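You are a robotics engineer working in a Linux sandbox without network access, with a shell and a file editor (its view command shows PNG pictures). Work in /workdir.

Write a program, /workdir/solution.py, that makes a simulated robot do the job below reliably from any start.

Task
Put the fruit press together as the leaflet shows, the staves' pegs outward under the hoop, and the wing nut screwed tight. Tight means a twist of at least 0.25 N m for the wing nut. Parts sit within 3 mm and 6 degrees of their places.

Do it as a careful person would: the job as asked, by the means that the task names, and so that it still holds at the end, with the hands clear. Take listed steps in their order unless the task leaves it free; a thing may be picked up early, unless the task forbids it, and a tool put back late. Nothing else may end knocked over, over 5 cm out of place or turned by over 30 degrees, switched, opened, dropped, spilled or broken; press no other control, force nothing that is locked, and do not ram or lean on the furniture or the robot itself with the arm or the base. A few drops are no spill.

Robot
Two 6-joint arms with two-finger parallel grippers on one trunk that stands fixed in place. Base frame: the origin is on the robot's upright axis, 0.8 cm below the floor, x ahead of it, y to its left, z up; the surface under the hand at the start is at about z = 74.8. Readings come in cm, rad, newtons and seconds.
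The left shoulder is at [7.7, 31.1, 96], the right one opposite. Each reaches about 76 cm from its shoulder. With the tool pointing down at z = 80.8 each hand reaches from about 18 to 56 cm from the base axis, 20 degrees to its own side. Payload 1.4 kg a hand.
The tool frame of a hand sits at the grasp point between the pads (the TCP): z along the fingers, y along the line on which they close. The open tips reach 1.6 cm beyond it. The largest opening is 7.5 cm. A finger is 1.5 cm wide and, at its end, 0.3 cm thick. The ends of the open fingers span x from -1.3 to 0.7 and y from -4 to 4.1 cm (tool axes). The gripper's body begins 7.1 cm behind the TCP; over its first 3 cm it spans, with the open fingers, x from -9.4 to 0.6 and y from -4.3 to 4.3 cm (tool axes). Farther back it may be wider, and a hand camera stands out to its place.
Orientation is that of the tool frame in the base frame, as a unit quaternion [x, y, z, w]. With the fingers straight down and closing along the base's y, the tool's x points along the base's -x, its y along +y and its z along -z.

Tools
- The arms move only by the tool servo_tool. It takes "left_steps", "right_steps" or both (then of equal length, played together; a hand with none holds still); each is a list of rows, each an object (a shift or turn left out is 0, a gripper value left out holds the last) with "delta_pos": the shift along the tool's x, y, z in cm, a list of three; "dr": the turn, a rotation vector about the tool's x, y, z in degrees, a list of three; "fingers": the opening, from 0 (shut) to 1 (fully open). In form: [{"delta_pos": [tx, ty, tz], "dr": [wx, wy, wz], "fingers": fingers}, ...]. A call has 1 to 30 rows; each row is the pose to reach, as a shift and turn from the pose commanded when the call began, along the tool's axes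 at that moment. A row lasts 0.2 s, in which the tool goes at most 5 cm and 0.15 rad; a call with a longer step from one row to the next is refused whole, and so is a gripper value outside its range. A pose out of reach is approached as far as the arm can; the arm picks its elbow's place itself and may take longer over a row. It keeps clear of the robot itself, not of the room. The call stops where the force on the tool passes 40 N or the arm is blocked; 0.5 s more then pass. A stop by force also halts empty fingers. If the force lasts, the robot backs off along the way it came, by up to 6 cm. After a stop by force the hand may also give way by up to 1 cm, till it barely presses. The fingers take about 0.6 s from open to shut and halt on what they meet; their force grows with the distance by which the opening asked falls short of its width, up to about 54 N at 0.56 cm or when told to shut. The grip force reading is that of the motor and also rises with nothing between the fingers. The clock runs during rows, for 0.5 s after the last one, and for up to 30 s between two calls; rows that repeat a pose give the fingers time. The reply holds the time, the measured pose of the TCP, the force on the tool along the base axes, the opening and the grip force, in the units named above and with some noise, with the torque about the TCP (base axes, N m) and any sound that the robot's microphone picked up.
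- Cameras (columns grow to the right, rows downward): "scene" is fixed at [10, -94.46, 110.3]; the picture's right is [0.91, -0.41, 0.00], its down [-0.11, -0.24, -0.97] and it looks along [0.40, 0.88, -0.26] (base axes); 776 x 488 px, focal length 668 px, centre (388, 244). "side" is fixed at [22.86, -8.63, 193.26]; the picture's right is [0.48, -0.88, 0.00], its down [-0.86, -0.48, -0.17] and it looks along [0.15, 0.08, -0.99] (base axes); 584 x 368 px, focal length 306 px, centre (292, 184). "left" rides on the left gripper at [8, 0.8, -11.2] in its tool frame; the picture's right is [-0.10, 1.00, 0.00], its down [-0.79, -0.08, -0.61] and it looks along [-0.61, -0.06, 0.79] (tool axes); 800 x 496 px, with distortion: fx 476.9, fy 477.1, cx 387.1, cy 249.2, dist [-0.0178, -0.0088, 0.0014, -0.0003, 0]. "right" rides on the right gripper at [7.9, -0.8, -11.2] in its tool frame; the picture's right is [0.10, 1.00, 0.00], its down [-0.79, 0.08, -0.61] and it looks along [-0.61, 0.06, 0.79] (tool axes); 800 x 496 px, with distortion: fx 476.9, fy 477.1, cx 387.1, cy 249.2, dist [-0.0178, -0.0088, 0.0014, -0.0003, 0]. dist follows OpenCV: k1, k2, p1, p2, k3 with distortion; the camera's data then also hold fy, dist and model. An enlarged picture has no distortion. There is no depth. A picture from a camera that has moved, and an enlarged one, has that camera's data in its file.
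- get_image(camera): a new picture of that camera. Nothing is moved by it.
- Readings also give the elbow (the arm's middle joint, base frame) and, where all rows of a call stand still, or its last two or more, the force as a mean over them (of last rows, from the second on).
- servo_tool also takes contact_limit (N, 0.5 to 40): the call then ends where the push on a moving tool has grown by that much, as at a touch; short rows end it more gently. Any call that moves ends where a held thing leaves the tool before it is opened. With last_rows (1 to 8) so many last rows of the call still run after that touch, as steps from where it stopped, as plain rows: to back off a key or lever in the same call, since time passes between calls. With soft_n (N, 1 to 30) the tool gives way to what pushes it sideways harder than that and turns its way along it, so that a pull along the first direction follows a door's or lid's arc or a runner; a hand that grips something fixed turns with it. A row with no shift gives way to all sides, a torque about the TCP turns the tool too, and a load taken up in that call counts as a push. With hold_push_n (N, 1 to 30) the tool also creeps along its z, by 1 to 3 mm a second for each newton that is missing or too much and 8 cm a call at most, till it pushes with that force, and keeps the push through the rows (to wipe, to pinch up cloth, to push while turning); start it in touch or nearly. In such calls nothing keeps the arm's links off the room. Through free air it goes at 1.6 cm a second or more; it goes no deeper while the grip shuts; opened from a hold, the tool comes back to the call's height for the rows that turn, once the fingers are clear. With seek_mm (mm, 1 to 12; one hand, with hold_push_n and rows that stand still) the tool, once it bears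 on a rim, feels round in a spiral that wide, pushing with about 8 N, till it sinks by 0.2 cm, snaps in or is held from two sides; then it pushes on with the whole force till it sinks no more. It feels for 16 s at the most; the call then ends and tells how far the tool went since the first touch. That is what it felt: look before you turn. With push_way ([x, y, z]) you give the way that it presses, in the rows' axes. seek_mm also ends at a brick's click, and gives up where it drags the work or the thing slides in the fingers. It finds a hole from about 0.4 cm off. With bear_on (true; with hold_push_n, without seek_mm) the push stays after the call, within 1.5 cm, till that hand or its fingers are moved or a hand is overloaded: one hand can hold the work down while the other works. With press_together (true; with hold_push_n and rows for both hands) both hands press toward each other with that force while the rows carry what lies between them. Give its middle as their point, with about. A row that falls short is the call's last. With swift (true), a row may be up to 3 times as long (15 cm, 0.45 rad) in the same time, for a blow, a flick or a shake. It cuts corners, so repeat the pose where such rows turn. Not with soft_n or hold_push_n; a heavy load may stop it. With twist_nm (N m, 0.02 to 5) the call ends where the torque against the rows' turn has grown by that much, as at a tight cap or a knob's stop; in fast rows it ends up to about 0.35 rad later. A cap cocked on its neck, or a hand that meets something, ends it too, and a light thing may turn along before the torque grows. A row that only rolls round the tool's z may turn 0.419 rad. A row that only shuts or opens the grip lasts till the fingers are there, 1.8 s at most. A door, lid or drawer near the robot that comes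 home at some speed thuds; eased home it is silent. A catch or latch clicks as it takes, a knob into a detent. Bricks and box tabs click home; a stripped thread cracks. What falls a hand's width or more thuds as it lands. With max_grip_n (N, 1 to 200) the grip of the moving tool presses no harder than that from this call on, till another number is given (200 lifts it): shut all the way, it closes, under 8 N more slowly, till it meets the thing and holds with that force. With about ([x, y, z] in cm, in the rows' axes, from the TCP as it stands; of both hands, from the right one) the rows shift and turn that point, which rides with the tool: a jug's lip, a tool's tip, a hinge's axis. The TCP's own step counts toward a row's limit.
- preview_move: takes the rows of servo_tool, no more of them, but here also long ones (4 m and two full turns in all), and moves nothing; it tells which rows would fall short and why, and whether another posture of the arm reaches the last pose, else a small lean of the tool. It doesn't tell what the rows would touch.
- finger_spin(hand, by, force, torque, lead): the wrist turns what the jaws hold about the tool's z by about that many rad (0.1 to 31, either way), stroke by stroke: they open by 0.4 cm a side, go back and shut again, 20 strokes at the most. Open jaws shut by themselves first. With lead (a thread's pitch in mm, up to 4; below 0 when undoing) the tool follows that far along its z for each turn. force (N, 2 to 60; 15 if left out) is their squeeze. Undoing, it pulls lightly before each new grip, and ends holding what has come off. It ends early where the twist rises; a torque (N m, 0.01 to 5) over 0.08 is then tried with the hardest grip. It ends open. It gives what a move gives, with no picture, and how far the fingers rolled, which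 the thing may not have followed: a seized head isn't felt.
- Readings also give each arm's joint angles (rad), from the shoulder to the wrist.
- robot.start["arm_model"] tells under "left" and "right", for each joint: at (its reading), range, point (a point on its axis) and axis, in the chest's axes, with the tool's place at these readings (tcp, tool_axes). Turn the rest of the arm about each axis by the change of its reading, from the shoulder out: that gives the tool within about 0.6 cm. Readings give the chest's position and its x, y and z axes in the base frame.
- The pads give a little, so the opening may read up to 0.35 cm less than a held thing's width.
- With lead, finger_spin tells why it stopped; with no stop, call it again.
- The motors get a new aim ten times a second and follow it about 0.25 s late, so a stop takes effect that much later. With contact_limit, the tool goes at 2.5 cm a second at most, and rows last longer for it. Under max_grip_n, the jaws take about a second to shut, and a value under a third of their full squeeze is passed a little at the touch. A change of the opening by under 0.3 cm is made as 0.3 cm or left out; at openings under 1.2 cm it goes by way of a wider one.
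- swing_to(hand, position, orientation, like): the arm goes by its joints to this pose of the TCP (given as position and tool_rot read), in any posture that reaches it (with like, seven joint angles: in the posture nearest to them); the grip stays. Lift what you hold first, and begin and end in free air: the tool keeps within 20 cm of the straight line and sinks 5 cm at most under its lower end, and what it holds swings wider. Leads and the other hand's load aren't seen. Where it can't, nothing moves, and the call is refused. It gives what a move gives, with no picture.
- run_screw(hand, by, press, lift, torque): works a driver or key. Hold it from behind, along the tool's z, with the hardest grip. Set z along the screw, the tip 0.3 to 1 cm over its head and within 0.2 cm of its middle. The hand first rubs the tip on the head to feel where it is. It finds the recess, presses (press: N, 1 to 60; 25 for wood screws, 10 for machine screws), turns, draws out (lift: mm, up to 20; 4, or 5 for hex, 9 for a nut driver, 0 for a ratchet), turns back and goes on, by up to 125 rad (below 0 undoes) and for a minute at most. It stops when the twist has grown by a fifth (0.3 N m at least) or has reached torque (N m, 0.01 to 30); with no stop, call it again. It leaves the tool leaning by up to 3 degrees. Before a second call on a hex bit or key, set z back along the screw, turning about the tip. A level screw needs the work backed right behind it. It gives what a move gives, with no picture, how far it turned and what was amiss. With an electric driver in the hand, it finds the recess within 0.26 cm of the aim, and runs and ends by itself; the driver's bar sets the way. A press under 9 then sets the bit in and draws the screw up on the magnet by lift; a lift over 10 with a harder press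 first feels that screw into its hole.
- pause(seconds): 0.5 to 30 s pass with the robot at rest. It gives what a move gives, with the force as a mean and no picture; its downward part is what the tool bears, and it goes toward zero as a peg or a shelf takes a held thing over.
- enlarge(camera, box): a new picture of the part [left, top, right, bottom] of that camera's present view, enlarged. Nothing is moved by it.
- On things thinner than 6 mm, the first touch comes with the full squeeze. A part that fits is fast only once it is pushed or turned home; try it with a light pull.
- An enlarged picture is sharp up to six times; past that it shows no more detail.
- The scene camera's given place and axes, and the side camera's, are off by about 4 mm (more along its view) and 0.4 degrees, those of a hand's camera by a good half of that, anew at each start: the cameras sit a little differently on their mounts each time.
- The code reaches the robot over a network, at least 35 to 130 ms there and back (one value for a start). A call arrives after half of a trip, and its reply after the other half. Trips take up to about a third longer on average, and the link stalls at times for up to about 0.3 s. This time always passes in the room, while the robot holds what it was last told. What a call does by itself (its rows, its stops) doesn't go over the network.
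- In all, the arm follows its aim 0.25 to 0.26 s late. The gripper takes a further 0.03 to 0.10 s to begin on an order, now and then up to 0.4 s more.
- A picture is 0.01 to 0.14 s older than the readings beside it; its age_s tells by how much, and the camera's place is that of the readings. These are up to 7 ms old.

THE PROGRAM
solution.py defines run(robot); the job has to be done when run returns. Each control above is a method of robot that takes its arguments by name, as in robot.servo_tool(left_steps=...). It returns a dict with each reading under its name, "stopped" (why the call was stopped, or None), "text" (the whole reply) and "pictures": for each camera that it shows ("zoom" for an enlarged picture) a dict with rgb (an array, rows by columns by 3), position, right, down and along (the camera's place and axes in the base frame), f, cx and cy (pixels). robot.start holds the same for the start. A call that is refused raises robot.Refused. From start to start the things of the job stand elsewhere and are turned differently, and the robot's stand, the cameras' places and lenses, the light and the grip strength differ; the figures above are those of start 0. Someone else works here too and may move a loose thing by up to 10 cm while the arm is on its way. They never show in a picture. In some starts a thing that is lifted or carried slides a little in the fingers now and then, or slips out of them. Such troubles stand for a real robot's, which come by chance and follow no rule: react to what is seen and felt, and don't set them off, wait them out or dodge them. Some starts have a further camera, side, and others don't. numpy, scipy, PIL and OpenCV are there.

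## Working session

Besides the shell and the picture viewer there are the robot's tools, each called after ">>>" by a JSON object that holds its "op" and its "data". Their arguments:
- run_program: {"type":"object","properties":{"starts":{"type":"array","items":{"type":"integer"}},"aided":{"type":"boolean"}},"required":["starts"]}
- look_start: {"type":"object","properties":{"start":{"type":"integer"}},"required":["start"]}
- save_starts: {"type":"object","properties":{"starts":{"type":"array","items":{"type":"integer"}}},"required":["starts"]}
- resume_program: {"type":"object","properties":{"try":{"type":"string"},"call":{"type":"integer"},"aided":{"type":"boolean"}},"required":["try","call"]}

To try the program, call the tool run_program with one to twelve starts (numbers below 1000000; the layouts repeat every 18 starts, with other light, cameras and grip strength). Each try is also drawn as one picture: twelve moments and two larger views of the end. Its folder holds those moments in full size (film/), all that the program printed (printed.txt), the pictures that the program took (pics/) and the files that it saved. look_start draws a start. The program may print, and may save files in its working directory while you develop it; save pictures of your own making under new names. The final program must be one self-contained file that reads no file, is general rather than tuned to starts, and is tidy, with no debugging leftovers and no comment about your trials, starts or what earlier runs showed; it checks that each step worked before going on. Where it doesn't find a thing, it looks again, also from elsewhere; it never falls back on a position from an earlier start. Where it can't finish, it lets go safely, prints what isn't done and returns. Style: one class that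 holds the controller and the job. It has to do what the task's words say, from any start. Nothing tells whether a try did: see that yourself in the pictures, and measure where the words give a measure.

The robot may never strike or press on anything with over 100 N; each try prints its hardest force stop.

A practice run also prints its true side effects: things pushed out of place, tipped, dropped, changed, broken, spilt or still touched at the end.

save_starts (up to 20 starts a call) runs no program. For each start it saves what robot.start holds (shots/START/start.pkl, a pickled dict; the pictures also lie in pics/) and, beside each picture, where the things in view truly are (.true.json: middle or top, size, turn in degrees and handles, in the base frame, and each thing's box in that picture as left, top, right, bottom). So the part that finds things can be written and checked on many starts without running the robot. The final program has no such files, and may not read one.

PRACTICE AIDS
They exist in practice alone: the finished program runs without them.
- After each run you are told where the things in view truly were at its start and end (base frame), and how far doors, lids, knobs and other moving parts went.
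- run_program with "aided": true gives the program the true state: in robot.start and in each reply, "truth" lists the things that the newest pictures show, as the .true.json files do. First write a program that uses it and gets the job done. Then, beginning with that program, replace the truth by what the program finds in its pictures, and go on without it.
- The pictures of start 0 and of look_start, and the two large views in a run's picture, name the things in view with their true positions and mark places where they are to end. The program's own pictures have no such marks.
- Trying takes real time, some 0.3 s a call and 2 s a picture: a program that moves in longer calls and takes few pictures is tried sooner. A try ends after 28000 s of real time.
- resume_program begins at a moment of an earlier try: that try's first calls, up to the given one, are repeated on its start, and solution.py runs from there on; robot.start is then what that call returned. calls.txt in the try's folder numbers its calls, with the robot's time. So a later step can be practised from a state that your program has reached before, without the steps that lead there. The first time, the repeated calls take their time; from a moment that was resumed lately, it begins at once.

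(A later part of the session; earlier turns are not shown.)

```bash
cd /workdir && cat src/e_arm.py
```

```text
# ---------------------------------------------------------------- arms

JOINTS = [0, 1, 3, 4, 5, 6]
FINGER_FRONT = 0.64
# Cuts through a finger: the tool's z, the x of the finger's back edge, and its thickness.
FINGER = np.array([(-6.3, -9.3, 2.23), (-5.6, -9.2, 2.42), (-4.6, -5.4, 2.06),
                   (-1.0, -2.79, 0.59), (1.2, -1.3, 0.24), (1.72, -0.61, 0.24)])
FULL_GAP = 7.5
HAND_CORNERS = np.array([(x, side * y, z, 1) for side in (-1, 1) for x, y, z in (
    (0.6, 0, 1.6), (-1, 0, 1.5), (0.6, 4.5, -5.8), (-9.4, 4.5, -5.6), (10, 1.5, -12))])
HAND_BLOCKS = [block((-9.4, 0.7), both(6.2), (-9, -4.6)), block((-5.4, 0.7), both(5.5), (-4.6, -1)),
               block((-2.8, 0.7), both(4.4), (-1, 1.7))]
TRUNK = (-10, 17), both(45), (-17.5, -10.5)


def make_chain(model):
    """The joints of an arm in the chest's axes, and the rods that stand for its links."""
    points, axes = np.array(model["point"])[JOINTS], unit(np.array(model["axis"])[JOINTS])
    tool = pose(model["tcp"], Rotation.from_matrix(np.array(model["tool_axes"]).T).as_matrix())
    twists = np.zeros((6, 4, 4))
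    for twist, point, axis in zip(twists, points, axes):
        twist[:3, :3], twist[:3, 3] = crossing(axis), np.cross(point, axis)
    wrist = points[5] + axes[5] * (axes[5] @ (points[4] - points[5]))
    crook = points[2] + rot(-0.55 * axes[2]) @ unit(points[3] - points[2]) * 8
    rods = [(0, points[0] - UP * 4, points[1], 5.0), (1, points[1], points[2], 4.5),
            (2, points[2], crook, 4.5), (2, crook, points[3], 3.8),
            (3, points[3], points[4], 3.5), (3, wrist, 1.6 * points[4] - 0.6 * wrist, 3.6)]
    rods += [(5, apply(tool, start), apply(tool, end), radius) for start, end, radius in (
        ((-4.4, 0, -16), (-4.4, 0, -10), 3.6), ((-1, 0, -11.7), (7, 0, -11.7), 1.2),
        ((8.8, -0.8, -12.2), (8.8, 0.8, -12.2), 1.8))]
    return SimpleNamespace(
        points=points, axes=axes, tool=tool, twists=twists, wrist=wrist, rods=rods,
        at=np.array(model["at"])[JOINTS], limits=np.array(model["range"])[JOINTS])


def link_moves(chain, joints):
    """How each link has moved from where the chain has it; for any number of postures."""
    angles = (joints - chain.at)[..., None, None]
    moves = np.eye(4) + np.sin(angles) * chain.twists \
        + (1 - np.cos(angles)) * (chain.twists @ chain.twists)
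    for k in range(1, 6):
        moves[..., k, :, :] = moves[..., k - 1, :, :] @ moves[..., k, :, :]
    return moves


def forward(chain, joints):
    return link_moves(chain, joints)[..., 5, :, :] @ chain.tool


def moved(moves, points):
    return np.einsum("...ij,...j->...i", moves[..., :3, :3], points) + moves[..., :3, 3]


def joint_lines(chain, moves):
    return moved(moves, chain.points), np.einsum("...ij,...j->...i", moves[..., :3, :3], chain.axes)


def jacobian(chain, joints):
    """The tool's step for a turn of each joint."""
    moves = link_moves(chain, joints)
    points, axes = joint_lines(chain, moves)
    return np.c_[np.cross(axes, apply(moves[5], chain.tool[:3, 3]) - points), axes].T


def weight_torques(chain, joints, weights=None):
    """Joint torques (N m) from weights (link, kg, point); by default from the arm's own."""
    if weights is None:
        middles = (chain.points[1:] + chain.points[:-1]) / 2
        weights = [(1, 1.47, middles[1]), (2, 0.98, middles[2]), (3, 0.47, middles[3]),
                   (4, 0.4, chain.points[5]), (5, 0.7, apply(chain.tool, (-4.4, 0, -10)))]
    moves = link_moves(chain, joints)
    points, axes = joint_lines(chain, moves)
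    return sum(-0.0981 * mass * (np.arange(6) <= link)
               * np.cross(axes, moved(moves[..., [link], :, :], point) - points)[..., 2]
               for link, mass, point in weights)


def angle_about(axis, start, end):
    """The angle about an axis that takes one vector to another."""
    along = (axis * start).sum(-1) * (axis * end).sum(-1)
    return np.arctan2((axis * np.cross(start, end)).sum(-1), (start * end).sum(-1) - along)


def turned(vectors, axis, angles):
    along = axis * (vectors @ axis)[..., None]
    return along + np.cos(angles)[..., None] * (vectors - along) \
        + np.sin(angles)[..., None] * np.cross(axis, vectors)


def backward(chain, tools):
    """The joint angles for any number of tool poses, whether within the limits or not."""
    points, axes, hinge = chain.points, chain.axes, chain.axes[1]
    move = tools @ inverse(chain.tool)
    wrist = moved(move, chain.wrist) - points[0]
    swing = angle_about(axes[0], chain.wrist - points[0], wrist)
    wrist, fifth, sixth = (turned(vector, axes[0], -swing) for vector in (
        wrist, move[..., :3, :3] @ axes[4], move[..., :3, :3] @ axes[5]))
    across = unit(np.cross(hinge, sixth)) * np.sign(axes[4] @ np.cross(hinge, axes[5]))
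    pitch = angle_about(hinge, axes[4], across)
    reach = wrist + points[0] - points[1] - turned(chain.wrist - points[3], hinge, pitch)
    upper, fore = points[2] - points[1], points[3] - points[2]
    cosine = (length(reach) ** 2 - upper @ upper - fore @ fore) / (2 * length(upper) * length(fore))
    elbow = np.arccos(np.clip(cosine, -1, 1)) - angle_about(hinge, upper, fore)
    shoulder = angle_about(hinge, upper + turned(fore, hinge, elbow), reach)
    return chain.at + np.stack([swing, shoulder, elbow, pitch - shoulder - elbow,
                                angle_about(across, turned(axes[5], hinge, pitch), sixth),
                                angle_about(sixth, across, fifth)], -1)


def slack(chain, joints):
    """How far postures are from the joints' limits, a straight elbow and the robot's body."""
    room = np.minimum(joints - chain.limits[:, 0], chain.limits[:, 1] - joints).min(-1)
    room = np.minimum(room, np.minimum((joints[..., 2] - 0.5) / 2, 2.78 - joints[..., 2]))
    close = (room > 0) & (joints[..., 2] > 1.3)
    corners = (forward(chain, joints[close]) @ HAND_CORNERS.T).swapaxes(-1, -2)[..., :3]
    shoulder = distance_to([column(0, (-8, 8))], corners - chain.points[0])
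    body = np.minimum(distance_to([block(*TRUNK)], corners) - 0.7, shoulder - 8)
    room[close] = np.minimum(room[close], body.min(-1) / 12)
    return room


def gripper_shape(gap, side):
    inner = gap / 2 + 0.06
    solids = [loft([[(back, k * inner, z), (FINGER_FRONT, k * inner, z),
                     (FINGER_FRONT, k * (inner + thick), z), (back, k * (inner + thick), z)]
                    for z, back, thick in FINGER], BLACK) for k in (-1, 1)]
    solids += [box((-9.4, 0.1), both(4.3), (-9, -7.6), BLACK),
               box((-0.6, FINGER_FRONT), (-side * (inner + 2), side * (3.39 - inner)),
                   (-7.1, -6.35), BLACK)]
    return make_shape(solids, 0.12)


def finger_balls():
    """Balls (x, y, z, radius) that fill a finger whose pad is at y = 0."""
    balls = []
    for z in (1.5, 1.1, 0.6, 0, -0.7, -1.5, -2.4, -3.5, -4.7, -6):
        back, thick = (np.interp(z, FINGER[:, 0], FINGER[:, k]) for k in (1, 2))
        radius = thick / 2 + 0.03
        count = int((FINGER_FRONT - back) / (thick + 0.5)) + 2
        balls += [(x, radius, z, radius)
                  for x in np.linspace(back + 0.7 * radius, FINGER_FRONT - 0.7 * radius, count)]
    return np.array(balls)


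FINGER_BALLS = finger_balls()
PALM_BALLS = [(x, y, -8.2, 1.7) for x in (-8.2, -4.4, -0.6) for y in (-3.2, -1.1, 1.1, 3.2)]
PALM_BALLS += [(x, 0, -7.2, 1) for x in np.linspace(-8.5, -0.3, 7)]


def arm_balls(chain, joints, gap, carried):
    """Middles and radii of balls that fill an arm, in the chest's axes, for a list of postures."""
    finger = FINGER_BALLS + (0, gap / 2, 0, 0)
    hand = np.vstack([finger, finger * (1, -1, 1, 1), PALM_BALLS])
    if carried is not None:
        hand = np.vstack([hand, np.pad(carried, ((0, 0), (0, 1)))])
    groups = [(5, apply(chain.tool, hand[:, :3]), hand[:, 3])]
    for link, start, end, radius in chain.rods[1:]:
        count = int(length(end - start) / radius) + 2
        groups.append((link, np.linspace(start, end, count), np.full(count, radius)))
    moves = link_moves(chain, joints).swapaxes(-1, -2)
    middles = [points @ moves[:, link, :3, :3] + moves[:, link, 3:, :3]
               for link, points, _ in groups]
    return np.concatenate(middles, 1), np.concatenate([radii for _, _, radii in groups])


def along(path, stations):
    """Points of a path at fractional indices."""
    return np.stack([np.interp(stations, np.arange(len(path)), track) for track in path.T], -1)


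def straight(frames):
    """Poses on straight lines through frames, without the first."""
    poses = []
    for start, end in zip(frames, frames[1:]):
        step = difference(end, start)
        count = int(length(step[:3]) / 1.5 + length(step[3:]) / 0.15) + 1
        poses += [nudged(start, step * (k + 1) / count) for k in range(count)]
    return np.array(poses)


def row_counts(tools):
    """How many rows the tool needs from each pose to the next."""
    distance, angle = apart(tools[..., 1:, :, :], tools[..., :-1, :, :])
    return np.maximum(distance / 4.5, angle / 0.14)


def paced(chain, commands, pace, rest):
    """Rows along commands that speed up to pace, slow down and then rest."""
    gone = np.r_[0, np.cumsum(row_counts(forward(chain, commands)) + 1e-9)]
    speeds = [1]
    while pace * sum(speeds) < gone[-1] or len(speeds) < 2:
        ramp = np.arange(1, len(speeds) + 2)
        speeds = np.minimum(np.minimum(ramp / 1.5, (ramp[::-1] - 0.5) / 3), 1)
    times = np.r_[np.cumsum(speeds) / sum(speeds), np.ones(rest)] * gone[-1]
    return along(commands, np.interp(times, gone, np.arange(len(gone))))


# ---------------------------------------------------------------- the job

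TABLE_HEIGHT = 74.3
FRICTION = np.array([0.009, 0.023, 0.015, 0.020, 0.009, 0.014])
STIFFNESS = np.array([80, 80, 80, 10, 10, 10])
PLAY = np.array([1, 1.5, 2, 3, 3, 3]) * 1e-3
FOUND = 0.5
HOVER = 4.5
FIRST_SPACE = np.array([(-99, -60, 10), (45, 60, 199)])
CARRY_COST = 4
SHIFT = np.array([0.3, 0.3, 0.03, 0.005, 0.005, 0.05])
SLIDE = np.array([0.2, 0.02, 0.2, 0.003, 0.05, 0.003])
DROP = np.array([0.15, 0.15, 0.2, 0.03, 0.03, 0.03])


def seats_for(kind, frames, depth, entry=(0, 0, 0), drop=0.55):
    """Places in the pan. A part comes from entry's side, sinks by depth and may end by a drop."""
    return [SimpleNamespace(kind=kind, local=frame, depth=depth, entry=entry, drop=drop)
            for frame in frames]


def round_spindle(count, position):
    return [turn(angle) @ pose(position) for angle in circle(count)]


STAVE_SEATS = seats_for(STAVE, round_spindle(8, (0, -5.84, 8)), 1.4, (0, -2.5, 1))
HOOP_SEATS = seats_for(HOOP, [pose(10.88 * UP)], 2.9, drop=1.9)
LEAFLET_STEPS = [
    seats_for(PLATE, round_spindle(2, PLATE_MIDDLE + FLOOR * UP), 1.4, (0, 2.5, 1)),
    seats_for(BLOCK, round_spindle(2, (1.9, 0, 6.4)), 2.2, (2, 0, 1)),
    seats_for(DRILLED, [pose(10.2 * UP)], 6.6),
    STAVE_SEATS,
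    HOOP_SEATS,
    seats_for(DISC, round_spindle(12, 12.6 * UP), 3.0)]
NUT_SEATS = seats_for(NUT, round_spindle(12, 15.75 * UP), 0.75, drop=0.3)
NUT_HOME, FIRST_STROKE, NUT_TWIST = 14.7, 0.8, 0.6


def over(frame, entry=(0, 0, 0), height=HOVER):
    """A site: the way down to a pose, which may be entered from beside (in the part's axes)."""
    return np.array([raised(frame, height) @ pose(entry), raised(frame, height), frame])


def drawn_back(tools, distance):
    """Tool poses on the steepest way up that the open jaws have, past the part between them."""
    way = UP - tools[..., :3, 1] * tools[..., 2:3, 1] - 0.001 * tools[..., :3, 2]
    result = tools.copy()
    result[..., :3, 3] += distance * unit(way)
    return result


def upright(thing):
    return (thing.pose @ thing.kind.twins)[:, 2, 2].max() > 0.95


def sliding(shift):
    return np.array([pose(part * shift) for part in np.linspace(0, 1, 7)[1:]])


def end_grips(thing, toward):
    """Ways to pinch a part's top at the end that points toward the arm, unless that is a wedge."""
    frame = inverse(thing.pose) @ turn(heading(-toward))
    points = apply(inverse(frame), thing.kind.shape.points)
    ahead, aside, height = points[points[:, 2] > points[:, 2].max() - 1].T
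    tools, gaps, costs = [], [], []
    slants = np.arange(0.3, 1.3, 0.02)
    for depth, slant, roll in itertools.product((1.5, 2.2, 3), slants, (0, -0.4, 0.4)):
        wide, narrow = (aside[ahead < ahead.min() + depth - less] for less in (0, 0.7))
        pad = ahead.min() + depth - 0.7, wide.min() + np.ptp(wide) / 2, height.max() - 0.25
        tools.append(frame @ pose(pad) @ turn(np.pi - slant, Y) @ turn(roll) @ pose(-PAD))
        gaps.append(np.ptp(wide))
        costs.append(6 * abs(roll) + 3 - depth if gaps[-1] < min(np.ptp(narrow) + 1, 6) else np.inf)
    return SimpleNamespace(tools=np.array(tools), gaps=np.array(gaps), costs=np.array(costs))


def swivels(thing):
    """Pushes of a fingertip that turn a long part by one of its ends."""
    middle = thing.pose[:3, 3] * (1, 1, 0)
    outline = apply(thing.pose, thing.kind.outline) - middle
    main = np.linalg.svd(outline * (1, 1, 0))[2][0]
    for axis, angle in itertools.product((main, -main), (0.7, -0.7, 1, -1, 1.3, -1.3)):
        half, way = (outline @ axis).max(), np.cross(UP, axis) * np.sign(angle)
        end, pivot = outline[outline @ axis > half - 1.6], pose(middle - 0.5 * half * axis)
        touch = middle + (half - 0.9) * axis + ((end @ way).min() - 0.2) * way
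        touch[2] = max(0.8 * end[:, 2].mean(), 0.55)
        moves = pivot @ [turn(part) for part in np.linspace(0, angle, 7)[1:]] @ inverse(pivot)
        tips = [touch - 1.8 * way, touch, *moved(moves, touch)]
        yield SimpleNamespace(tips=tips + [tips[-1] - 1.5 * unit(tips[-1] - tips[-2])],
                              moves=moves, force=np.zeros(3))


def pulls(thing, toward):
    """Pushes of a fingertip that draw a part along: inside the hoop, or on a top too low to tip."""
    outline, heights = apply(thing.pose, thing.kind.outline), np.arange(0, 11, 0.1)
    for distance, swerve, aside in itertools.product((9, 6, 3), circle(16), (0, -2.6, 2.6)):
        way, touch, press = rot(swerve * UP) @ toward, apply(thing.pose, aside * X) * (1, 1, 0), 6
        plumb = apply(inverse(thing.pose), touch + np.outer(heights, UP))
        depths = -distance_to(thing.kind.blocks, plumb)
        touch[2] = heights[depths > 0].max(initial=0)
        if thing.kind is HOOP and not aside:
            touch, press = touch + 5.2 * way + 0.55 * UP, 0
        elif depths.max() < 0.35 or ((outline - touch) @ way).max() < 1.2 * touch[2]:
            continue
        tips = [touch + 1.5 * UP, touch, *moved(sliding(distance * way), touch)]
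        yield SimpleNamespace(tips=tips + [tips[-1] + 1.5 * UP], moves=sliding(distance * way),
                              force=0.4 * press * way - press * UP)


def pressing(hoop):
    """The push of a fingertip on the hoop's higher lug."""
    touch = apply(hoop.pose, 8.2 * np.sign(hoop.pose[2, 0]) * X) + 0.8 * UP
    return SimpleNamespace(tips=[touch + height * UP for height in (2.5, 0.4, -0.2, 2.5)],
                           moves=[np.eye(4)], force=-4 * UP)


def cheapest_chain(costs, starts, goals):
    """The cheapest carries, as (site, grip) for each taking and putting, with their total cost.

    costs is by site and grip; the first sites are the starts and the next ones the goals.
    """
    totals, layers, best = np.where(np.arange(len(costs)) < starts, 0, np.inf), [], (np.inf, [])
    for _ in range(4):
        taking = totals[:, None] + costs
        putting = taking.min(0) + costs + CARRY_COST
        layers.append((taking.argmin(0), putting.argmin(1)))
        totals = putting.min(1)
        site, steps = starts + totals[starts:starts + goals].argmin(), []
        if totals[site] < best[0]:
            best = totals[site], steps
            for sources, grips in reversed(layers):
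                steps[:0] = [(sources[grips[site]], grips[site]), (site, grips[site])]
                site = steps[0][0]
    return best


class Stuck(Exception):
    """The job can't go on."""


def among(thing, things):
    return any(thing is other for other in things)
```

```bash
cd /workdir && cat src/f_state.py src/g_motion.py
```

```text
class Press:
    """The controller and the job."""

    # ------------------------------------------------------------ what is known

    def __init__(self, robot):
        self.robot, self.reply = robot, robot.start
        self.chance = np.random.default_rng(0)
        self.nodes, self.things, self.cameras = [], [], {}
        self.doubt = np.zeros((0, 0))
        self.chest = pose(robot.start["chest position"], np.array(robot.start["chest axes"]).T)
        self.arms = [self.make_arm("left", -1), self.make_arm("right", 1)]
        for name, picture in robot.start["pictures"].items():
            if name not in self.cameras:
                self.cameras[name] = self.add(raised(camera_pose(picture), -TABLE_HEIGHT), None,
                                              [0.6] * 3 + [0.008] * 3)
        heights = [node.slot.start + 2 for node in self.nodes
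                   if node.parent is None and node.local.ndim == 2]
        self.doubt[np.ix_(heights, heights)] += 0.8 ** 2
        self.trunk = SimpleNamespace(pose=self.arms[0].base.local, kind=make_kind(
            "trunk", BLACK, [box(*TRUNK, BLACK)], [block(*np.add(TRUNK, both(1)))], spacing=5))
        self.table_tones = dict.fromkeys(self.cameras, np.array([2.96, -0.15, -0.23], np.float32))
        for kind in ON_THE_TABLE:
            self.things.append(self.add(np.eye(4), None, np.ones(6), kind=kind, lost=True, fit=None,
                                        unseen=0, fumbled=0, mended=0, peg=0, leeway=0.72))
        self.pan, self.table = self.things[0], np.zeros(CELLS[:2])
        self.middle = (CORNER + CELL * CELLS / 2) * (1, 1, 0)
        self.space = self.middle + FIRST_SPACE
        self.read(robot.start)

    def make_arm(self, name, side):
        """An arm, with the ways in which it may truly stand otherwise than it reads."""
        start = self.robot.start
        chain = make_chain(start["arm_model"][name])
        arm = SimpleNamespace(
            name=name, side=side, chain=chain, joints=chain.at, command=chain.at, in_step=True,
            gap=-1.0, load=None, links=[], force=np.zeros(3), friction=np.outer((-1, 1), FRICTION),
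            base=self.add(raised(self.chest, -TABLE_HEIGHT), None,
                          [0.8, 0.5, 0.5, 0.008, 0.015, 0.008]),
            offsets=self.add(np.zeros(6), None, [0.012] * 3 + [0.045] * 3),
            flex=self.add(np.array([0, 0.04, 0.1, 0.4, 0.5, 0]) * DEG, None,
                          np.array([0.001, 0.04, 0.08, 0.3, 0.4, 0.1]) * DEG),
            play=self.add(np.zeros(6), None, PLAY))
        for link, begin, end, radius in chain.rods:
            span = -0.8 * radius, length(end - begin) + 0.8 * radius
            kind = make_kind("link", BLACK, [lathe([(radius, z) for z in span], 8, BLACK)],
                             [column(radius, span)], spacing=3)
            arm.links.append(SimpleNamespace(kind=kind, link=link,
                                             local=facing(begin, end - begin, (0.3, 0.5, 0.8))))
        mount = inverse(self.reading(start, name)) @ camera_pose(start["pictures"][name])
        arm.camera = self.cameras[name] = self.add(mount, arm, [0.2] * 3 + [0.004] * 3)
        return arm

    def add(self, local, parent, spread, **more):
        """Adds six unknowns to the filter: a pose against a parent, or a plain vector."""
        first = len(self.doubt)
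        node = SimpleNamespace(local=local, parent=parent, slot=slice(first, first + 6), **more)
        self.nodes.append(node)
        self.doubt = np.pad(self.doubt, (0, 6))
        self.loosen(node, spread)
        return node

    def loosen(self, node, spread, about=None):
        """Allows that a node has moved by about so much; it turns about a point of its parent."""
        shifts = np.diag(spread) if about is None else lever(node.local[:3, 3] - about) * spread
        self.doubt[node.slot, node.slot] += shifts @ shifts.T

    def attach(self, thing, parent, frame, spread):
        """Starts afresh on a thing: it is at frame and moves with parent."""
        self.doubt[thing.slot], self.doubt[:, thing.slot] = 0, 0
        thing.parent, thing.unseen = parent, 0
        thing.local = frame if parent is None else inverse(parent.pose) @ frame
        self.loosen(thing, spread)
        self.locate(thing)

    def locate(self, node):
        """Works out a node's pose, and how that depends on the unknowns."""
        frame, node.slopes = np.eye(4), np.zeros((6, len(self.doubt)))
        if node.parent is not None:
            frame = node.parent.pose
            node.slopes = lever(frame[:3, :3] @ node.local[:3, 3]) @ node.parent.slopes
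        node.slopes[:, node.slot] = np.kron(np.eye(2), frame[:3, :3])
        node.pose = frame @ node.local

    def bend(self, arm, joints):
        """By how much the joints truly stand beyond their readings."""
        flex = arm.flex.local * weight_torques(arm.chain, joints)
        return arm.offsets.local + arm.play.local + flex

    def refresh(self):
        for arm in self.arms:
            self.locate(arm.base)
            base, joints = arm.base.pose, arm.joints + self.bend(arm, arm.joints)
            moves = base @ link_moves(arm.chain, joints)
            arm.pose = moves[5] @ arm.chain.tool
            for link in arm.links:
                link.pose = moves[link.link] @ link.local
            by_joint = np.kron(np.eye(2), base[:3, :3]) @ jacobian(arm.chain, joints)
            arm.slopes = lever(arm.pose[:3, 3] - base[:3, 3]) @ arm.base.slopes
            arm.slopes[:, arm.offsets.slot] = arm.slopes[:, arm.play.slot] = by_joint
            arm.slopes[:, arm.flex.slot] = by_joint * weight_torques(arm.chain, arm.joints)
        for node in [*self.cameras.values(), *self.things]:
            self.locate(node)

    @staticmethod
    def reading(reply, name):
        return pose(reply[name + "_position"],
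                    Rotation.from_quat(reply[name + "_tool_rot"]).as_matrix())

    def read(self, reply):
        """Takes over the readings of a reply."""
        self.reply = reply
        for arm in self.arms:
            joints = backward(arm.chain, inverse(self.chest) @ self.reading(reply, arm.name))
            kept, arm.joints = np.exp(-np.abs(joints - arm.joints).max() / 0.6), joints
            arm.play.local = arm.play.local * kept
            self.doubt[arm.play.slot] *= kept
            self.doubt[:, arm.play.slot] *= kept
            self.loosen(arm.play, PLAY * np.sqrt(1 - kept ** 2))
            if abs(reply[arm.name + "_width"] - arm.gap) > 0.015:
                arm.gap = reply[arm.name + "_width"]
                arm.kind = SimpleNamespace(shape=gripper_shape(arm.gap, arm.side), size=15,
                                           blocks=HAND_BLOCKS)
        self.refresh()

    def of_kind(self, kind):
        return [thing for thing in self.things if thing.kind is kind]

    def known(self):
        """The things whose places are known."""
        return [thing for thing in self.things
                if not thing.lost and not (thing.parent is self.pan and self.pan.lost)]

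    def scenery(self, *left_out):
        """All that may stand in the way, the robot included."""
        things = self.known() + [self.trunk]
        things += [body for arm in self.arms if not among(arm, left_out)
                   for body in [arm] + arm.links]
        return [thing for thing in things if not among(thing, left_out)]

    # ------------------------------------------------------------ seeing

    def in_front_of(self, camera, *left_out):
        return self.scenery(camera.parent, *left_out) + [camera.parent] * bool(camera.parent)

    def view_of(self, name, picture):
        view = make_view(picture)
        tone = table_tone(view.image)
        if tone is not None:
            self.table_tones[name] = tone
        return self.posed(altered(view, camera=self.cameras[name], table=self.table_tones[name],
                                  reply=self.reply))

    def posed(self, view):
        """Notes in a view where its camera and the robot's links are."""
        view.pose = view.camera.pose
        view.robot = [altered(body) for body in self.in_front_of(view.camera, *self.things)]
        return view

    def picture(self, name):
        return self.view_of(name, self.robot.get_image(camera=name)["pictures"][name])

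    def close_up(self, name, point, height):
        """An enlarged view, some cm high, about a point; None where the camera can't see that."""
        whole = self.robot.start["pictures"][name]
        size = np.array(whole["rgb"].shape[1::-1])
        lens = SimpleNamespace(pose=self.cameras[name].pose, f=whole["f"], size=size,
                               centre=np.array([whole["cx"], whole["cy"]]))
        pixel, depth = project(lens, point)
        if depth < 5 or not inside(lens, pixel):
            return None
        half = size * np.clip(height * lens.f / depth / size[1], 1 / 6, 0.9) / 2
        middle = np.clip(pixel, half, size - half)
        window = np.rint(np.r_[middle - half, middle + half]).astype(int).tolist()
        return self.view_of(name, self.robot.enlarge(camera=name, box=window)["pictures"]["zoom"])

    def draw(self, view, *left_out):
        view.pose = view.camera.pose
        return render(view, self.in_front_of(view.camera, *left_out), blank(view))

    def against(self, thing, camera):
        """The doubt about a thing's pose against a camera, and how it is tied to the unknowns."""
        slopes = thing.slopes - lever(thing.pose[:3, 3] - camera.pose[:3, 3]) @ camera.slopes
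        ties = self.doubt @ slopes.T
        return slopes @ ties + np.diag([1e-4] * 3 + [1e-7] * 3), ties

    def match(self, view, thing, edges):
        """Fits a thing's edges in a view, as far off as the filter allows."""
        view.pose = view.camera.pose
        doubt, ties = self.against(thing, view.camera)
        return altered(fit_edges(view, thing.pose, edges, doubt), doubt=doubt, ties=ties)

    def learn(self, fit):
        """The filter's update for a fit."""
        gain = fit.ties @ inverse(np.eye(6) + fit.information @ fit.doubt)
        change, settled = gain @ fit.pull, gain @ fit.information @ fit.ties.T
        self.doubt -= (settled + settled.T) / 2
        for node in self.nodes:
            step = change[node.slot]
            node.local = nudged(node.local, step) if node.local.ndim == 2 else node.local + step
        self.refresh()

    def observe(self, view, last=None):
        """Learns from all that shows in a view. Each thing gets its fit, or None if hidden."""
        for rough in (True, True, False):
            drawing, fits = self.draw(view), []
            shown = [(thing, visible_edges(view, drawing, thing)) for thing in self.known()]
            shown.sort(key=lambda pair: (pair[0] is last, -len(pair[1].points)))
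            before = self.doubt.copy()
            for thing, edges in shown:
                thing.fit = self.match(view, thing, edges) if len(edges.points) > 20 else None
                if thing.fit and thing.fit.support > FOUND:
                    self.learn(thing.fit)
                    fits.append(length(thing.fit.step[:3]) + 4 * length(thing.fit.step[3:]))
            if not rough or max(fits, default=0) < 0.5:
                break
            self.doubt += 0.15 * (before - self.doubt)
        for thing, _ in shown:
            if thing.fit and thing.fit.weight > 0.15:
                thing.unseen = thing.unseen + 1 if thing.fit.support < 0.3 else 0
        self.posed(view)
        self.note("   fits", [(t.kind.name[:3], round(float(t.fit.support), 2), round(float(t.fit.weight), 2)) for t, _ in shown if t.fit and t.parent is None and (t is self.pan or t.fit.support < 0.5)], level=3)  # DEV
        self.debug(view)  # DEV

    # ------------------------------------------------------------ moving

    def postures(self, arm, tools):
        """The joint readings at which the tool truly has these poses."""
        joints = backward(arm.chain, inverse(arm.base.pose) @ tools)
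        return joints - self.bend(arm, joints - arm.offsets.local)

    def tools(self, arm, joints):
        return arm.base.pose @ forward(arm.chain, joints + self.bend(arm, joints))

    def bodies(self, arm, joints):
        """An arm's hand and links as they stand in a posture."""
        moves = arm.base.pose @ link_moves(arm.chain, joints + self.bend(arm, joints))
        links = [altered(link, pose=moves[link.link] @ link.local) for link in arm.links]
        return [altered(arm, pose=moves[5] @ arm.chain.tool), *links]

    def clearance(self, arm, joints, gap, obstacles, carried=None):
        """For each posture, the room around the arm and what it carries (points in tool axes)."""
        middles, radii = arm_balls(arm.chain, joints + self.bend(arm, joints), gap, carried)
        middles = apply(arm.base.pose, middles)
        distances = np.minimum(middles - self.space[0], self.space[1] - middles).min(-1)
        low, high = middles.min((0, 1)), middles.max((0, 1))
        for thing in obstacles:
            origin, reach = thing.pose[:3, 3], thing.kind.size + 4
            if length(np.clip(origin, low, high) - origin) < reach + 4:
                near = length(middles - origin) < reach + radii
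                if near.any():
                    distances[near] = np.minimum(distances[near], distance_to(
                        thing.kind.blocks, apply(inverse(thing.pose), middles[near])))
        return (distances - radii).min(1)

    def room(self, arm, joints):
        """The clearance of an arm as it now is, with its load, at these postures."""
        carried = apply(arm.load.local, arm.load.kind.outline) if arm.load else None
        return self.clearance(arm, joints, arm.gap, self.scenery(arm, arm.load), carried)

    def play(self, arm, commands, gap=None, **options):
        """Sends joint commands as rows. Tells whether the arm did them all."""
        for first in range(0, len(commands), 20):
            chunk = commands[first:first + 20]
            steps = inverse(forward(arm.chain, arm.command)) @ forward(arm.chain, chunk)
            rows = [{"delta_pos": step[:3, 3].tolist(), "dr": (rotvec(step[:3, :3]) / DEG).tolist()}
                    for step in steps]
            if gap is not None:
                rows[0]["fingers"] = float(np.clip(gap / FULL_GAP, 0, 1))
            self.read(self.robot.servo_tool(**{arm.name + "_steps": rows}, **options))
            arm.command = chunk[-1]
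            self.trace(arm, chunk)  # DEV
            if self.reply["stopped"] or "out of reach" in self.reply["text"]:
                self.note("STOPPED", self.reply["stopped"], [l for l in self.reply["text"].splitlines() if "reach" in l], arm.joints.round(2), level=0)  # DEV
                for each in self.arms:
                    each.command, each.in_step = each.joints, False
                return False
        return True

    def sag(self, arm, joints):
        """What the command has to add so that the arm bears its load and exerts its force."""
        torques = np.zeros_like(joints) + 0.01 * arm.force @ jacobian(arm.chain, arm.joints)[:3]
        if arm.load:
            weight = 5, arm.load.kind.mass, apply(arm.chain.tool, arm.load.local[:3, 3])
            torques -= weight_torques(arm.chain, joints, [weight])
        return torques / STIFFNESS

    def follow(self, arm, path, pace=1.0, rest=2, free=True, **options):
        """Goes through postures, with each joint's command ahead by its friction.

        The friction is learnt from where moves through free air end.
        """
        path = np.vstack([arm.joints, path])
        fine = along(path, np.linspace(0, len(path) - 1, 24 * len(path)))
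        sag = self.sag(arm, fine)
        leads = [np.clip(arm.command - arm.joints - sag[0], *arm.friction)]
        for step in np.diff(fine, axis=0):
            leads.append(np.clip(leads[-1] + 15 * step, *arm.friction))
        commands = np.vstack([arm.command, fine + sag + leads])
        commands = np.clip(commands, *(arm.chain.limits + (0.005, -0.005)).T)
        done = self.play(arm, paced(arm.chain, commands, pace, rest), **options)
        if done and free and rest:
            short = np.clip(fine[-1] - arm.joints, -0.01, 0.01)
            arm.friction += 0.2 * (leads[-1] == arm.friction) * short
            arm.in_step &= np.abs(fine[-1] - arm.joints).max() < 0.04
        self.note("   follow", arm.name, ((arm.joints - fine[-1]) * 1000).round(0), (leads[-1] * 1000).round(0), (arm.pose - self.tools(arm, fine[-1]))[:3, 3].round(2), level=3)  # DEV
        return done

    def line(self, arm, *tools):
        """The postures along straight lines from where the tool is through these poses."""
        return self.postures(arm, straight([arm.pose, *tools]))

    def get_in_step(self, arm):
        """After a stop the commanded pose isn't known; a swing in free air sets it anew."""
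        if not arm.in_step:
            joints = arm.joints + self.sag(arm, arm.joints)
            self.note('swing', arm.name)  # DEV
            target = self.chest @ forward(arm.chain, joints)
            try:
                self.read(self.robot.swing_to(
                    hand=arm.name, position=target[:3, 3].tolist(),
                    orientation=Rotation.from_matrix(target[:3, :3]).as_quat().tolist(),
                    like=self.reply[arm.name + "_joint angles"]))
            except self.robot.Refused as error:
                self.note("swing refused", error)  # DEV
                return
            arm.command, arm.in_step = joints, not self.reply["stopped"]

    def route(self, arm, goal):
        """A short path to a posture that keeps well clear of everything, or None."""
        ends = np.array([arm.joints, goal])
        low, high = (arm.chain.limits + (0.05, -0.05)).T
        low = np.maximum(low, (-9, -9, 0.6, -9, 0, -9))
        rooms, places = self.room(arm, ends), forward(arm.chain, ends)
        lifts = [backward(arm.chain, np.array([raised(place, h) for h in (0, 4, 8, 13, 20)]))
                 for place in places]
        vias = np.array(list(itertools.product(*lifts)))
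        stations = np.concatenate([np.linspace(k, k + 1, n, endpoint=False)
                                   for k, n in enumerate((7, 16, 7))])
        for noise in (None, 0, 0.25, 0.2, 0.12, 0.3, 0.12, 0.06):
            if noise:
                vias = noise * self.chance.normal(size=(30, 2, 6)) * self.chance.random((30, 2, 1))
                vias += best[1:3]
                vias[0] = best[1:3]
            paths = np.array([[ends[0], *np.clip(pair, low, high), goal]
                              for pair in (vias[:1] if noise is None else vias)])
            joints = np.array([along(path, stations) for path in paths])
            room = self.room(arm, joints.reshape(-1, 6)).reshape(len(paths), -1)
            tools = forward(arm.chain, joints)
            distance, angle = apart(tools[:, :, None], places)
            wanted = np.minimum((0.8 * rooms + 0.15 * (distance + 10 * angle)).min(2), 3)
            lack = np.maximum(wanted - room, -12 * slack(arm.chain, joints)).max(1, initial=0)
            choice = np.argmin(row_counts(tools).sum(1) + 15 * lack + 30 * lack ** 2)
            best = paths[choice]
            if lack[choice] < (0.01 if noise is None else 0.3):
                break
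        self.note("   route", noise, lack[choice].round(2), room[choice].min().round(2), rooms.round(1), level=3)  # DEV
        needed = min(rooms[0], max(rooms[1], -0.5), 1.1) - 0.3
        return best[1:] if room[choice].min() > needed else None

    def travel(self, arm, goal, **options):
        self.get_in_step(arm)
        path = self.route(arm, goal)
        return path is not None and self.follow(arm, path, **options)

    def approach(self, arm, goal, **options):
        """Travels to a posture, after the other arm has got out of the way."""
        self.park(self.other(arm), self.bodies(arm, goal))
        return self.travel(arm, goal, **options)

    def set_gap(self, arm, gap, rows=3, **options):
        return self.play(arm, np.tile(arm.command, (rows, 1)), gap, **options)

    def relax(self, arm):
        """Takes the strain off an arm, so that it doesn't spring when it lets go."""
        self.play(arm, paced(arm.chain, np.array([arm.command, arm.joints]), 0.5, 0))

    def foot(self, arm):
        """The point at the table's level about which an arm swings."""
        return apply(arm.base.pose, arm.chain.points[0]) * (1, 1, 0)

    def nearer_arm(self, frame):
        return min(self.arms, key=lambda arm: length(frame[:3, 3] - self.foot(arm)))

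    def other(self, arm):
        return self.arms[arm is self.arms[0]]

    def viewpoints(self, arm, point, distances, slants=(0.2, 0.45, 0.7, 0.95)):
        """Postures in which the hand's camera sees a point past the fingers, and their costs."""
        tools = np.array([pose(point) @ turn(azimuth) @ turn(np.pi - slant, X) @ pose(-UP * far)
                          for azimuth in circle(16) for slant in slants for far in distances])
        tools = (tools[:, None] @ np.array([turn(roll) for roll in circle(16)])
                 @ turn(-0.27, X) @ inverse(arm.camera.local)).reshape(-1, 4, 4)
        joints = self.postures(arm, tools)
        good = (slack(arm.chain, joints) > 0.08) & (tools[:, 2, 3] > 19) & (tools[:, 0, 3] > 24)
        good &= (joints[:, 1] > -0.9) & (joints[:, 2] < 2.5) & (tools[:, 1, 3] * -arm.side < 58)
        return joints[good], 3 * (1 + tools[good, 2, 2]) + 0.04 * length(tools[good, :3, 3] - point)

    def go_to_best(self, arm, joints, costs, **options):
        """Travels to the cheapest of some postures that has room."""
        joints = joints[np.argsort(costs)[:120]]
        return len(joints) and any(self.travel(arm, goal, **options)
                                   for goal in joints[self.room(arm, joints) > 3][:3])

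    def park(self, arm, keep_off=()):
        """Takes an arm aside and up, with its camera on the pan unless it must go farther out."""
        home = pose((30, -44 * arm.side, 34)) @ turn(2.4, Y)
        joints, _ = self.viewpoints(arm, apply(self.pan.pose, 8 * UP), (45, 53, 61, 69),
                                    (0.5, 0.75, 0.95, 1.1))
        costs = np.r_[apart(self.tools(arm, joints), home)[0] + 4 * np.abs(joints[:, 5]), 45]
        joints = np.vstack([joints, self.postures(arm, home)])
        joints, costs = np.vstack([joints, joints - 0.5 * np.eye(6)[0]]), np.r_[costs, costs + 30]
        costs += 15 * np.maximum(6.5 - self.clearance(arm, joints, arm.gap, keep_off), 0)
        if length(joints[costs < costs.min() + 5] - arm.joints).min() > 0.1:
            self.go_to_best(arm, joints, costs, rest=0)

    def look(self, arm, point, earlier=(), distance=33):
        """A view of a point by a hand's camera, from another posture than the earlier ones."""
        joints, costs = self.viewpoints(arm, point, (distance, distance + 6, distance + 12))
        costs += 0.6 * length(joints - arm.joints)
        for posture in earlier:
            costs += 3 * np.exp(-length(joints - posture) ** 2)
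        self.go_to_best(arm, joints, costs, gap=None if arm.load else FULL_GAP)
        return self.picture(arm.name)
```

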